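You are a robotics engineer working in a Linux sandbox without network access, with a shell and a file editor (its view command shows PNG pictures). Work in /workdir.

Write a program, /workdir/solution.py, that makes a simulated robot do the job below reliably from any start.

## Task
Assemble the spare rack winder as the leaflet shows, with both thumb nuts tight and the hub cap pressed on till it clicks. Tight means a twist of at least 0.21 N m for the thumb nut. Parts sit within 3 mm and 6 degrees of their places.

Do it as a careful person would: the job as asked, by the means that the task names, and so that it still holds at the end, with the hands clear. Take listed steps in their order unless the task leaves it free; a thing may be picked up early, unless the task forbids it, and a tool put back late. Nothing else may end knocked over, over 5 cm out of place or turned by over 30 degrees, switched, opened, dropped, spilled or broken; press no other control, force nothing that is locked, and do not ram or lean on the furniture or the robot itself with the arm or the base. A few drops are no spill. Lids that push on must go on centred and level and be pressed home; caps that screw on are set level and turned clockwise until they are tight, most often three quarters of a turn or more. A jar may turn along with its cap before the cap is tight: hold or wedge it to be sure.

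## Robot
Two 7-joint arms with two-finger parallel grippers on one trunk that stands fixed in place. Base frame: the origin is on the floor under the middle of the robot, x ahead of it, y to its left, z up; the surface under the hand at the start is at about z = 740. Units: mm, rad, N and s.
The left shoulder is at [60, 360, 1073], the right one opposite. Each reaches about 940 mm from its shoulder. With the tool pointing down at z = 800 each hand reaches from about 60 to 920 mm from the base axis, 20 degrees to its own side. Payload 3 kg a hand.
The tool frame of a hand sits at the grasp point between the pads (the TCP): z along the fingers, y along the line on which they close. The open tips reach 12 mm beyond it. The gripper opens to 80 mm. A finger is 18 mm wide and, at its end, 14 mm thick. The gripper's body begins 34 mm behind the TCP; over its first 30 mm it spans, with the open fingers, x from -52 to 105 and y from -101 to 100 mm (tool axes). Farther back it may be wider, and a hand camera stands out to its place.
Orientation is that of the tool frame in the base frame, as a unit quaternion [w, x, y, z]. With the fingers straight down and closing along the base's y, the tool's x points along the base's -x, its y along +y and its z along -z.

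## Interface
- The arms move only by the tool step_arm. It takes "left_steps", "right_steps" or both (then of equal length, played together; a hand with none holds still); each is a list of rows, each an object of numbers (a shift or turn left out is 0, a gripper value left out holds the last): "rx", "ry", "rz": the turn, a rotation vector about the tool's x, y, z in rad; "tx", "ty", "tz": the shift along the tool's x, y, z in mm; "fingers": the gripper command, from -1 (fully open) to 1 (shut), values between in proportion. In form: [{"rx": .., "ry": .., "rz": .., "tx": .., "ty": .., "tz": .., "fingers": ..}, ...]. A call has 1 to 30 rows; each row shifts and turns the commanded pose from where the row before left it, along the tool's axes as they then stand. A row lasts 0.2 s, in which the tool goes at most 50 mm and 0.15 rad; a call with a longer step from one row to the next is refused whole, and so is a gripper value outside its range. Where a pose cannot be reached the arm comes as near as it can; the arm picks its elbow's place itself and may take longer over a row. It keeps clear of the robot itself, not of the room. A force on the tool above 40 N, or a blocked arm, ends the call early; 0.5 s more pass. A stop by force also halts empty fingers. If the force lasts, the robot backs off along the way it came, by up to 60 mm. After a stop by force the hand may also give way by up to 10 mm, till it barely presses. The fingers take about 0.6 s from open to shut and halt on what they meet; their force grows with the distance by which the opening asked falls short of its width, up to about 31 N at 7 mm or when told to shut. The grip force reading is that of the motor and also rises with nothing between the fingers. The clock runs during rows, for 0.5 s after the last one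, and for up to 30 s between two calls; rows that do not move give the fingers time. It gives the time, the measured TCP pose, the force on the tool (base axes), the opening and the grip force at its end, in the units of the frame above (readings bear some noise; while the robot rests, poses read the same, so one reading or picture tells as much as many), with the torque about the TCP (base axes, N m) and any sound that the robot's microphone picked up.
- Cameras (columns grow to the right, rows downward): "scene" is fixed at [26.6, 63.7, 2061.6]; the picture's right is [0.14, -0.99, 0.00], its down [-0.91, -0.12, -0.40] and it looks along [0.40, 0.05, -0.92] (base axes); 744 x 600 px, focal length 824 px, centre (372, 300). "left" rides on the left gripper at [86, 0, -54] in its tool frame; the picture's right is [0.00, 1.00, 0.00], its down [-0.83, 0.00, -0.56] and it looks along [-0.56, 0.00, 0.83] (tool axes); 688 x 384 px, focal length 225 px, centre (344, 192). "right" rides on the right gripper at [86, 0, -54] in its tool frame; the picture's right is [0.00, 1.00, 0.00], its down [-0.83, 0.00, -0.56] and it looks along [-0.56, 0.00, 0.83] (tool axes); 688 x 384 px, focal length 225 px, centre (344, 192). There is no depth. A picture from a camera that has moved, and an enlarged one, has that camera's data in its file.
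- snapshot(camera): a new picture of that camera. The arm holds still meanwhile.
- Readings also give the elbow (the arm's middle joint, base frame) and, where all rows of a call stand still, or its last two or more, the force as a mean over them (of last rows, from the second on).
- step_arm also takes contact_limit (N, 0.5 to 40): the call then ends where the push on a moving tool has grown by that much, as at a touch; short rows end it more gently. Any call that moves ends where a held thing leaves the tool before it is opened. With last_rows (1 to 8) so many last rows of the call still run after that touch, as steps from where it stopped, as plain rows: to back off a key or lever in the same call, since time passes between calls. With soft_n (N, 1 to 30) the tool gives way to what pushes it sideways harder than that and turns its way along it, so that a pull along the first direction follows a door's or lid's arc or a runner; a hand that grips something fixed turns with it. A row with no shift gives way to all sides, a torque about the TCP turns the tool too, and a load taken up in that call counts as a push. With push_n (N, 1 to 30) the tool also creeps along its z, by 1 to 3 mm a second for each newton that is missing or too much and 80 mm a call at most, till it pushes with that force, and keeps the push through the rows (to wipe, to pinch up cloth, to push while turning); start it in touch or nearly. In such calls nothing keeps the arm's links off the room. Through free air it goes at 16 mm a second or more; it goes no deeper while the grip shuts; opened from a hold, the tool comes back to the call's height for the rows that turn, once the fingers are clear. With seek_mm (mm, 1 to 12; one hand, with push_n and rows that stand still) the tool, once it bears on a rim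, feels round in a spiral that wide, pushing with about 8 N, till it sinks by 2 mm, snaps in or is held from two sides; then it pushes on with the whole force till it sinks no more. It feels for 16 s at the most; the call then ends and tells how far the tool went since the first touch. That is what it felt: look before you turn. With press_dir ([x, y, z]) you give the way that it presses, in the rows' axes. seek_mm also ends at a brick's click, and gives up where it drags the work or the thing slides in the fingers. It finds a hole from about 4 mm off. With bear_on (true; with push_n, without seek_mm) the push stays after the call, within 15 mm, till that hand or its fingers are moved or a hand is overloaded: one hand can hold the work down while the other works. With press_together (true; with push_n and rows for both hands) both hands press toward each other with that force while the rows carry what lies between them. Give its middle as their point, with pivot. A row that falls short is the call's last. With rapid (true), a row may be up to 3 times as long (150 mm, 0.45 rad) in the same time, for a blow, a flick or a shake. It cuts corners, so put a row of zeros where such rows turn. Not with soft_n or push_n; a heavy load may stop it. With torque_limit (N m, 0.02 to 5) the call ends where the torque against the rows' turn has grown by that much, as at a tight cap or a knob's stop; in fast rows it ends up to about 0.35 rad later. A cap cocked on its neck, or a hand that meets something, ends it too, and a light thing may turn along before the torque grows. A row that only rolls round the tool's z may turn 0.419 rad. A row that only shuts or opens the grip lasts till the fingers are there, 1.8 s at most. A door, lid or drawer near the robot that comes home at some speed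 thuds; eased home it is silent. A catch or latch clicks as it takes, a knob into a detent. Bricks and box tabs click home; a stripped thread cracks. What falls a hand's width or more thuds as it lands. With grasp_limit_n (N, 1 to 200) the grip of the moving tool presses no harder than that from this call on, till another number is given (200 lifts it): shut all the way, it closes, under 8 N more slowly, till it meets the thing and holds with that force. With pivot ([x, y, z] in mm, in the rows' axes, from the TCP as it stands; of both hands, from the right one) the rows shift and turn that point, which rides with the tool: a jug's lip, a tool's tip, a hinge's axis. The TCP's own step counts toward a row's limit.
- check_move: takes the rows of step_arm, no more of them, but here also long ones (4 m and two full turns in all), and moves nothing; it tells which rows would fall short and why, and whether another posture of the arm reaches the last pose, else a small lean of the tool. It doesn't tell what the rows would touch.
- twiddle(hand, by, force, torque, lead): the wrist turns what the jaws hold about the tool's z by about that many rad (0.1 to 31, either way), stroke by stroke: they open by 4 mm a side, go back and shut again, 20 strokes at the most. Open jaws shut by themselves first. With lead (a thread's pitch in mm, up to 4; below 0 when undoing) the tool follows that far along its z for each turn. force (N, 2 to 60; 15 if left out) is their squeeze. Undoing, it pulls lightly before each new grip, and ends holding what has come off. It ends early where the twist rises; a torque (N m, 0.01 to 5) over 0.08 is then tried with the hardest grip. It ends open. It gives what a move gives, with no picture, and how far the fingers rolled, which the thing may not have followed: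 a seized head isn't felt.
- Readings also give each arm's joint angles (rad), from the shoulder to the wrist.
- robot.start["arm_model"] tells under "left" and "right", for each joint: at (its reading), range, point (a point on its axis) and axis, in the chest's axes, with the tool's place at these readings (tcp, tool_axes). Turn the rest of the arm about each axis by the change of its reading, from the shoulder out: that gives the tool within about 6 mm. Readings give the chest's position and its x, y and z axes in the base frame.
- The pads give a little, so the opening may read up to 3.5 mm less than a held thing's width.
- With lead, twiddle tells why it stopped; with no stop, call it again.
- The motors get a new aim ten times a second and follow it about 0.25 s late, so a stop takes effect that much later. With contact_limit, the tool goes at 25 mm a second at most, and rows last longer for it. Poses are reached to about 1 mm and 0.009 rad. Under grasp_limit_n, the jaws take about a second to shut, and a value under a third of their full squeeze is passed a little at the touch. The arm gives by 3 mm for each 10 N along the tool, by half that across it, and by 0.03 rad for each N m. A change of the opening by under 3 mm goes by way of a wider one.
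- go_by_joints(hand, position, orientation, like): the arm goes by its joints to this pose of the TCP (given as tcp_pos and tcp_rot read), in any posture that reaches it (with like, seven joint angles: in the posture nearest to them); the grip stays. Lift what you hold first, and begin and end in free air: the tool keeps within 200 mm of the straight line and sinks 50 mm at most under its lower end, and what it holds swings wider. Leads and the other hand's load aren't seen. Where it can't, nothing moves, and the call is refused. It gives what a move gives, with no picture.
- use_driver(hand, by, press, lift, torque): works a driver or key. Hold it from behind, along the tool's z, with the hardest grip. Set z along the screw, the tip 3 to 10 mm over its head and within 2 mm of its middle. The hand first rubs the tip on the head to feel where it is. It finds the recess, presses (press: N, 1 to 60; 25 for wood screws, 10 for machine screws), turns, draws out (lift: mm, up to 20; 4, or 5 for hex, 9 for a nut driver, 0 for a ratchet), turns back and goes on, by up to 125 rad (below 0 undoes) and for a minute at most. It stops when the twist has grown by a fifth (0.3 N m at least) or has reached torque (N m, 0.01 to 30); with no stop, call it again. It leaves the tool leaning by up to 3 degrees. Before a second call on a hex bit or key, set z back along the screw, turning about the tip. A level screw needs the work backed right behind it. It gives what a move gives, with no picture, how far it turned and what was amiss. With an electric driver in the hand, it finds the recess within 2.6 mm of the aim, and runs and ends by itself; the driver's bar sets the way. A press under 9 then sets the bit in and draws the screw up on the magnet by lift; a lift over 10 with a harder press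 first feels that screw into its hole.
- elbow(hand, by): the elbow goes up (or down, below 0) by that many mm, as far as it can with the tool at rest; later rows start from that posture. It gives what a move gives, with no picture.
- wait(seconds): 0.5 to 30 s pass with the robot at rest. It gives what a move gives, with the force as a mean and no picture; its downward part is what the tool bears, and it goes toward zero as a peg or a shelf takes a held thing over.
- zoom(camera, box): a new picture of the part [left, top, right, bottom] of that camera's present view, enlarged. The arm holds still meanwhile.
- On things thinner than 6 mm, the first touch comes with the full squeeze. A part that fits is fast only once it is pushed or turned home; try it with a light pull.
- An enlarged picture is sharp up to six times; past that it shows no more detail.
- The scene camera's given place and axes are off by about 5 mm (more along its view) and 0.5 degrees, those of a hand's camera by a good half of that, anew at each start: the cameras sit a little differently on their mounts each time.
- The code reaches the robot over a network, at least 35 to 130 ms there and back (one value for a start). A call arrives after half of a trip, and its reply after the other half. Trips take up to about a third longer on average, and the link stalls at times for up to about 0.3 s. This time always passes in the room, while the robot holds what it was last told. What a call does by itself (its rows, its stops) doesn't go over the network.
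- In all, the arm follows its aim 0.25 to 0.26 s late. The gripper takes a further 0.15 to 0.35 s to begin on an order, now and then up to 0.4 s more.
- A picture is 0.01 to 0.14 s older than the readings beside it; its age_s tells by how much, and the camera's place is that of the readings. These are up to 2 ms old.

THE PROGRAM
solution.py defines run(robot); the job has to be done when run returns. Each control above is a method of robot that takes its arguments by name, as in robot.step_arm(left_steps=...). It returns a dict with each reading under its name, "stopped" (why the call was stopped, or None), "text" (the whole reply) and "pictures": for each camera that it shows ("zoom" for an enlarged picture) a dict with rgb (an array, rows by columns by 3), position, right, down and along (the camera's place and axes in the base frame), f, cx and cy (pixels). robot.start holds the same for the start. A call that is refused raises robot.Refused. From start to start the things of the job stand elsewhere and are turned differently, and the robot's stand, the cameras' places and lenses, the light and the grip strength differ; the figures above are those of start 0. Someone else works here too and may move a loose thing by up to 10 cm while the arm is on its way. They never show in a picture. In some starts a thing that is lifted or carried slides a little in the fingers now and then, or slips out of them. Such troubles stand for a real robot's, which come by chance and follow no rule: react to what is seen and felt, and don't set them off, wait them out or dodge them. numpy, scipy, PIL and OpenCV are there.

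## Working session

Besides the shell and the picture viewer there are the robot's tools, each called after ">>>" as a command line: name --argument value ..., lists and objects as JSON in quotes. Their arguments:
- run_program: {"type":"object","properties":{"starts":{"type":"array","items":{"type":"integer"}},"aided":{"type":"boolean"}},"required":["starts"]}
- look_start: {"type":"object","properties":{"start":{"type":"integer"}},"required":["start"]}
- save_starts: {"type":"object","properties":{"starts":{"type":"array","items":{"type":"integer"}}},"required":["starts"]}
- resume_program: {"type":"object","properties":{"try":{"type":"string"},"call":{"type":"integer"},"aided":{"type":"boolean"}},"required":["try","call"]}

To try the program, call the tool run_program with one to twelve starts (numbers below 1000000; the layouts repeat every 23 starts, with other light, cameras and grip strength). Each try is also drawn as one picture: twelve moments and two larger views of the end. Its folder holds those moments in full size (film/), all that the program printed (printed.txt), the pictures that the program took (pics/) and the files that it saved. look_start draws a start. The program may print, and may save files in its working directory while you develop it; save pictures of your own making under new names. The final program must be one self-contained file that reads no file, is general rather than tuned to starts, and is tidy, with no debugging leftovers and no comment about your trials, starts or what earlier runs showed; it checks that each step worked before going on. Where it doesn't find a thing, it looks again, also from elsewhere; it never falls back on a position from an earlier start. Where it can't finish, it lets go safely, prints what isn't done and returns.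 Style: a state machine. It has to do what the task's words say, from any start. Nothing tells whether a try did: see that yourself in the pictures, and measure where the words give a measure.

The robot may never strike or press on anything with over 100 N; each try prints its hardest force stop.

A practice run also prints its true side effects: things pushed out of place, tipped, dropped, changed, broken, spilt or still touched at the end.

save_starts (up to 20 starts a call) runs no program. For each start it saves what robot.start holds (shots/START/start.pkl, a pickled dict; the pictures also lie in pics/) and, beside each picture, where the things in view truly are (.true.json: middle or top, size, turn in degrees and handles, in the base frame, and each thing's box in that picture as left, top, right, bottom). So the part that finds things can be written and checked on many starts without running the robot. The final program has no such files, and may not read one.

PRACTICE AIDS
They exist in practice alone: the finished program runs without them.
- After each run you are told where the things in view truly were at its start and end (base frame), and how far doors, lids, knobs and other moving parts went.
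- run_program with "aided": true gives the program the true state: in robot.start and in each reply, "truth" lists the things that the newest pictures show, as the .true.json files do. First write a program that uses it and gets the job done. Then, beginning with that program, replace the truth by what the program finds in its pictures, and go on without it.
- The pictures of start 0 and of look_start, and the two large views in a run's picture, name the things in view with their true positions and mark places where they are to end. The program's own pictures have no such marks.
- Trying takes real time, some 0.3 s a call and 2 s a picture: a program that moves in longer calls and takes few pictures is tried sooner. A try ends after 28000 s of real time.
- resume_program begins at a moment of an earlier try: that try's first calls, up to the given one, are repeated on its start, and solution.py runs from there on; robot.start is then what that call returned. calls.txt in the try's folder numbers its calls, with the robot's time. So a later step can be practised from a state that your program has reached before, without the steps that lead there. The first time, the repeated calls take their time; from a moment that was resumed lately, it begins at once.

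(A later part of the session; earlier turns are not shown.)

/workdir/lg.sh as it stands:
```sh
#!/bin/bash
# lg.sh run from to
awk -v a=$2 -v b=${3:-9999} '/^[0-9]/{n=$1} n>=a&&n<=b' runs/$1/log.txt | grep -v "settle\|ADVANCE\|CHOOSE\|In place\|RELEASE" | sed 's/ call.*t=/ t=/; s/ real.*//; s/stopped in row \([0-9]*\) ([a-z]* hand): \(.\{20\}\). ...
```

View /workdir/v/a.png

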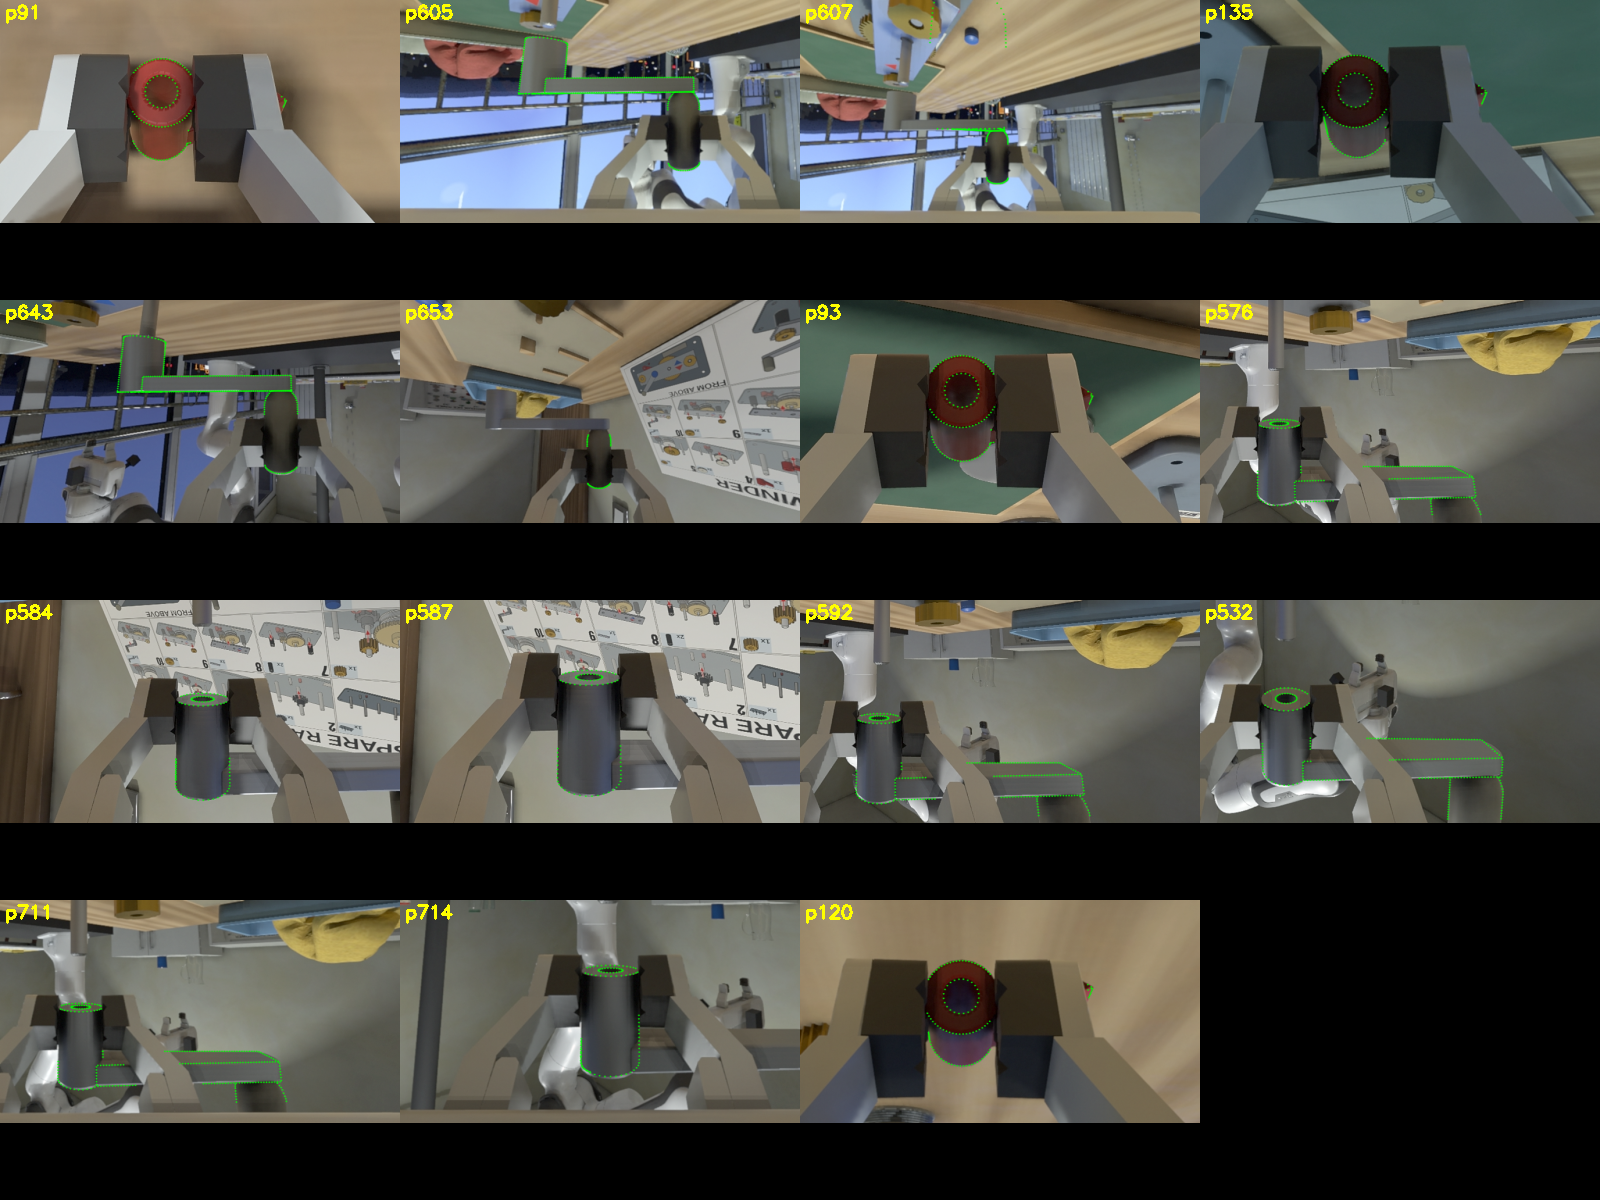

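```bash
cd /workdir && W=190 ./lg.sh 021_start12 34 72 | grep -v "plate p\|held p" | cut -c1-190; grep -c "check_move" runs/021_*/log.txt; grep -h check_move runs/021_*/log.txt | cut -c1-250 | sort | uniq -c | sort -rn | head -8
```

```text
34 SURVEY [wire drum on the axle] t=290
 found 54s plate [ 813 -139] t1 1.11, gear [882 456] t10 1.07, drum [786 322] t1 1.27, drum [597 427] t1 1.25, cap [ 559 -155] t6 1.17, nut [621 -67] t11 1.24, nut [829 -20] t2 1.20, gear [8
36 INSPECT [wire drum on the axle] t=329
 examine p166 wire drum [596.9 426.3 740.2] t[-0.1 -0.2] y-1.9 off 0.8 L1.02
37 PLAN [wire drum on the axle] t=369
 grasp left c9 lean-12 op70 h0 [595. 426. 756.] tilt12 tw49 st427
38 GRASP [wire drum on the axle] t=369
 loose p169 [0.1 0.1] L0.83
39 CARRY [wire drum on the axle] t=382
 stop: r21 the held thing left [716.6 142.8 874.1] [0. 0.1 0.5]
 >> carry: the left arm was stopped: stopped in row 21 (left hand): the held thing left the tool; the commanded pose is now the measured one
40 RECOVER [wire drum on the axle] t=389
 >> The wire drum has slipped out of the fingers.
41 CHECK [wire drum on the axle] t=392
 mounted p179 [-20. -0. 19.1] t[ 0. -0.] y-0.8 L0.03
 mounted p182 [-20. -0. 19.8] t[-0. -0.] y-0.3 L0.01
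 mounted p184 [-20. -0. 15.5] t[ 0. -0.] y-0.8 L0.01
 >> The wire drum on the axle does not show.
42 SURVEY [wire drum on the axle] t=403
 found 53s plate [ 813 -139] t1 1.12, gear [881 456] t6 0.95, drum [786 321] t1 1.27, drum [704 242] t2 1.12, cap [ 559 -156] t9 1.15, nut [622 -67] t10 1.24, nut [829 -21] t2 1.20, gear [84
44 INSPECT [wire drum on the axle] t=439
 examine p214 wire drum [785.9 321.6 749.1] t[-0.2 0.2] y-0.6 off 0.4 L1.11
45 PLAN [wire drum on the axle] t=480
 grasp left c5 lean6 op70 h0 [787. 322. 763.] tilt6 tw68 st666
46 GRASP [wire drum on the axle] t=480
 loose p217 [ 0.1 -0.1] L1.11
47 CARRY [wire drum on the axle] t=491
 placing c18 [719. 142. 796.] tilt6 tw129 st612 part [718.2 140.5 782. ] t[ 0. -0.] y45.1
48 ALIGN [wire drum on the axle] t=496
49 INSERT [wire drum on the axle] t=502
 at [-20.2 -0.2 41.1] t[ 0.2 -0.2] y135.0 F [ 2.4 0.8 -1.3]
51 CHECK [wire drum on the axle] t=506
 mounted p232 [-20. 0. 8.1] t[ 0. -0.] y-0.3 L0.66
54 INSPECT [wire drum on the axle] t=510
 examine p237 wire drum [703.8 242.2 748.9] t[-0.3 -2.2] y2.2 off 0.5 L0.99
55 PLAN [wire drum on the axle] t=516
 grasp left c9 lean-12 op70 h0 [704. 243. 765.] tilt12 tw-61 st585
56 GRASP [wire drum on the axle] t=516
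 loose p240 [0.1 0.2] L0.79
57 CARRY [wire drum on the axle] t=531
 placing c10 [718. 142. 809.] tilt13 tw-40 st599 part [717.6 140.1 793. ] t[-0. -0.] y15.0
58 ALIGN [wire drum on the axle] t=535
59 INSERT [wire drum on the axle] t=540
 at [-20. 0.2 53.4] t[ 0.1 -0.1] y105.2 F [-0.2 -0.2 -0.1]
61 CHECK [wire drum on the axle] t=544
 mounted p255 [-20. 0. 22.2] t[-0.1 0. ] y-1.5 L0.56
64 INSPECT [large gear on the axle] t=546
 examine p260 large gear [880.8 455.6 745.4] t[ 9.4 -0. ] y8.3 off 2.7 L0.94
65 PLAN [large gear on the axle] t=556
66 MAKE_ROOM [large gear on the axle] t=556
 >> The large gear is pushed to where it can be gripped.
 stop: r11 the force on the too [874.2 449.8 776.8] [0.4 0.3 0.8]
67 INSPECT [large gear on the axle] t=581
 examine p270 large gear [849.1 437.7 749.3] t[0.1 0.1] y19.1 off 4.1 L0.96
68 PLAN [large gear on the axle] t=590
 grasp left c29 lean-18 op40 h0 [848. 436. 773.] tilt18 tw90 st667
69 GRASP [large gear on the axle] t=590
 loose p273 [-0.4 -0.6] L0.51
70 CARRY [large gear on the axle] t=603
 placing c5 [715. 142. 800.] tilt18 tw22 st553 part [718.2 140.3 776.3] t[ 0. -0.] y-59.9
71 ALIGN [large gear on the axle] t=610
72 INSERT [large gear on the axle] t=619
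 at [-19.9 -0.3 36.9] t[ 0.1 -0.1] y30.4 F [-0.3 -0.2 -3.4]
runs/021_start10/log.txt:0
runs/021_start12/log.txt:0
runs/021_start13/log.txt:0
runs/021_start14/log.txt:0
runs/021_start15/log.txt:0
runs/021_start2/log.txt:0
runs/021_start22/log.txt:0
runs/021_start4/log.txt:0
runs/021_start6/log.txt:0
runs/021_start7/log.txt:0
runs/021_start8/log.txt:0
runs/021_start9/log.txt:0
```

```bash
cd /workdir && grep -B12 -A10 "fell short" runs/021_start12/log.txt | cut -c1-200; for r in runs/02[01]_* runs/01[78]_*; do grep -B7 "slipped out" $r/log.txt | grep "stop:.*held\|no longer" | sed "s|^|$r |" | cut -c1-160; done
```

```text
    mounted p400 [ 0.1 -0.1 54.9] t[ 0.  -0.1] y0.2 L1.15 0.4s
120 ADVANCE [cover plate on the sleeves] call 401 t=810 real 1846
  >> In place: cover plate on the sleeves.
121 CHOOSE [thumb nut on the left stud] call 401 t=810 real 1846
122 INSPECT [thumb nut on the left stud] call 401 t=810 real 1846
    examine p406 thumb nut [829.1 -20.6 749.4] t[-0.6  0.3] y4.6 off 0.9 L1.06 2.6s
    examine p406 small gear [824.1 -22.1 750.9] t27 y35.4 off 4.0 L0.53 3.2s
123 PLAN [thumb nut on the left stud] call 406 t=822 real 1865
    grasp left c44 lean24 op43 h0 [826. -19. 766.] tilt24 tw-135 st703
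124 GRASP [thumb nut on the left stud] call 408 t=832 real 1872
    ~ left hand out of reach, approached as far as the arm can: row 2 (row 2: joint 1 at its end (1 is at the shoulder); short by 18.0 mm and 0.07 rad)
    ~ left hand out of reach, approached as far as the arm can: row 1 (row 1: joint 1 at its end (1 is at the shoulder); short by 17.0 mm and 0.035 rad)
  >> grasp: the left arm fell short
125 RECOVER [thumb nut on the left stud] call 411 t=841 real 1878
126 CHOOSE [thumb nut on the left stud] call 415 t=851 real 1885
127 INSPECT [thumb nut on the left stud] call 415 t=851 real 1885
    examine p419 thumb nut [828.6 -20.6 749.8] t[-0.2  0.2] y5.4 off 0.6 L1.02 2.7s
    examine p419 small gear [823.8 -22.9 751.2] t31 y57.9 off 3.1 L0.52 3.2s
128 PLAN [thumb nut on the left stud] call 419 t=858 real 1903
    grasp left c44 lean24 op43 h0 [826. -19. 767.] tilt24 tw-135 st702
129 GRASP [thumb nut on the left stud] call 421 t=869 real 1910
    loose p424 [ 1.  -0.2] L0.97
    settle 1 [ 0.4 -0.1  0.2] 0.5
runs/020_start1     stop: stopped in row 9 (right hand): the held thing left the tool; the commanded pose is now the measured one [595.3 -84.  865.8] [0.5 0.1 1
runs/020_start1   >> insert: the crank handle is no longer in the fingers
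runs/020_start14     stop: stopped in row 10 (left hand): the held thing left the tool; the commanded pose is now the measured one [670.5  77.5 877.9] [ 1. -2. 
runs/020_start14   >> carry: the spacer sleeve is no longer in the fingers
runs/020_start6   >> align: the pawl is no longer in the fingers
runs/021_start12     stop: stopped in row 21 (left hand): the held thing left the tool; the commanded pose is now the measured one [716.6 142.8 874.1] [0.  0.1 
runs/021_start13     stop: stopped in row 16 (left hand): the held thing left the tool; the commanded pose is now the measured one [538.8 228.2 842. ] [ 1.2 -1.
runs/021_start13     stop: stopped in row 4 (left hand): the held thing left the tool; the commanded pose is now the measured one [760.8 432.4 805.8] [ 0.  -0.9
runs/021_start15     stop: stopped in row 8 (left hand): the held thing left the tool; the commanded pose is now the measured one [ 488.8 -119.1  861.6] [1.8 1.
runs/021_start6   >> carry: the thumb nut is no longer in the fingers
runs/021_start6     stop: stopped in row 13 (left hand): the held thing left the tool; the commanded pose is now the measured one [640.7  68.5 877.6] [0.8 2.1 0
runs/021_start6   >> carry: the thumb nut is no longer in the fingers
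runs/021_start6     stop: stopped in row 29 (right hand): the held thing left the tool; the commanded pose is now the measured one [456.5 -41.5 822.8] [ 0.6 -0.
```

```bash
cd /workdir && export OMP_NUM_THREADS=1 && python mk.py dev && wc -l solution.py src/*.py && ls runs | tail -15 && cat mk.py
```

```text
  2390 solution.py
   212 src/a_geom.py
    54 src/b_parts.py
   264 src/c_view.py
   115 src/d_find.py
   204 src/e_kinds.py
   136 src/f_chart.py
   246 src/g_arm.py
   300 src/h_plan.py
    83 src/i_pose.py
   656 src/j_job.py
  4660 total
020_start6
020_start7
020_start9
021_start10
021_start12
021_start13
021_start14
021_start15
021_start2
021_start22
021_start4
021_start6
021_start7
021_start8
021_start9
"""python mk.py final | dev [hook.py] [checkpoint files...]"""
import sys,glob,base64,re,os
parts=[open(f).read().rstrip('\n') for f in sorted(glob.glob('/workdir/src/*.py'))]
s='\n\n\n'.join(parts)+'\n'
if sys.argv[1]=='dev':
    s+=open('/workdir/z_dev.py').read()
    ck=[a for a in sys.argv[2:] if a.endswith('.bin')]
    for a in sys.argv[2:]:
        if a.endswith('.py'): s+=open(a).read()
    if ck:
        s+='class _R(dict):\n    def __missing__(self,k): return self[min(self,key=lambda t:abs(t-k))]\nRESUME=_R()\n'
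        for c in ck:
            n=int(re.search(r'ck(\d+)_',c).group(1)); L=[l for l in open(os.path.dirname(c)+'/log.txt') if l.startswith('%d '%n)][0]
            s+='RESUME[%s]=%r\n'%(re.search(r't=(\d+)',L).group(1),(n-1,int(re.search(r'call (\d+)',L).group(1)),base64.b64encode(open(c,'rb').read()).decode())); print(L)
    else: s+='RESUME=None\n'
open('/workdir/solution.py','w').write(s); compile(s,'solution.py','exec')
```

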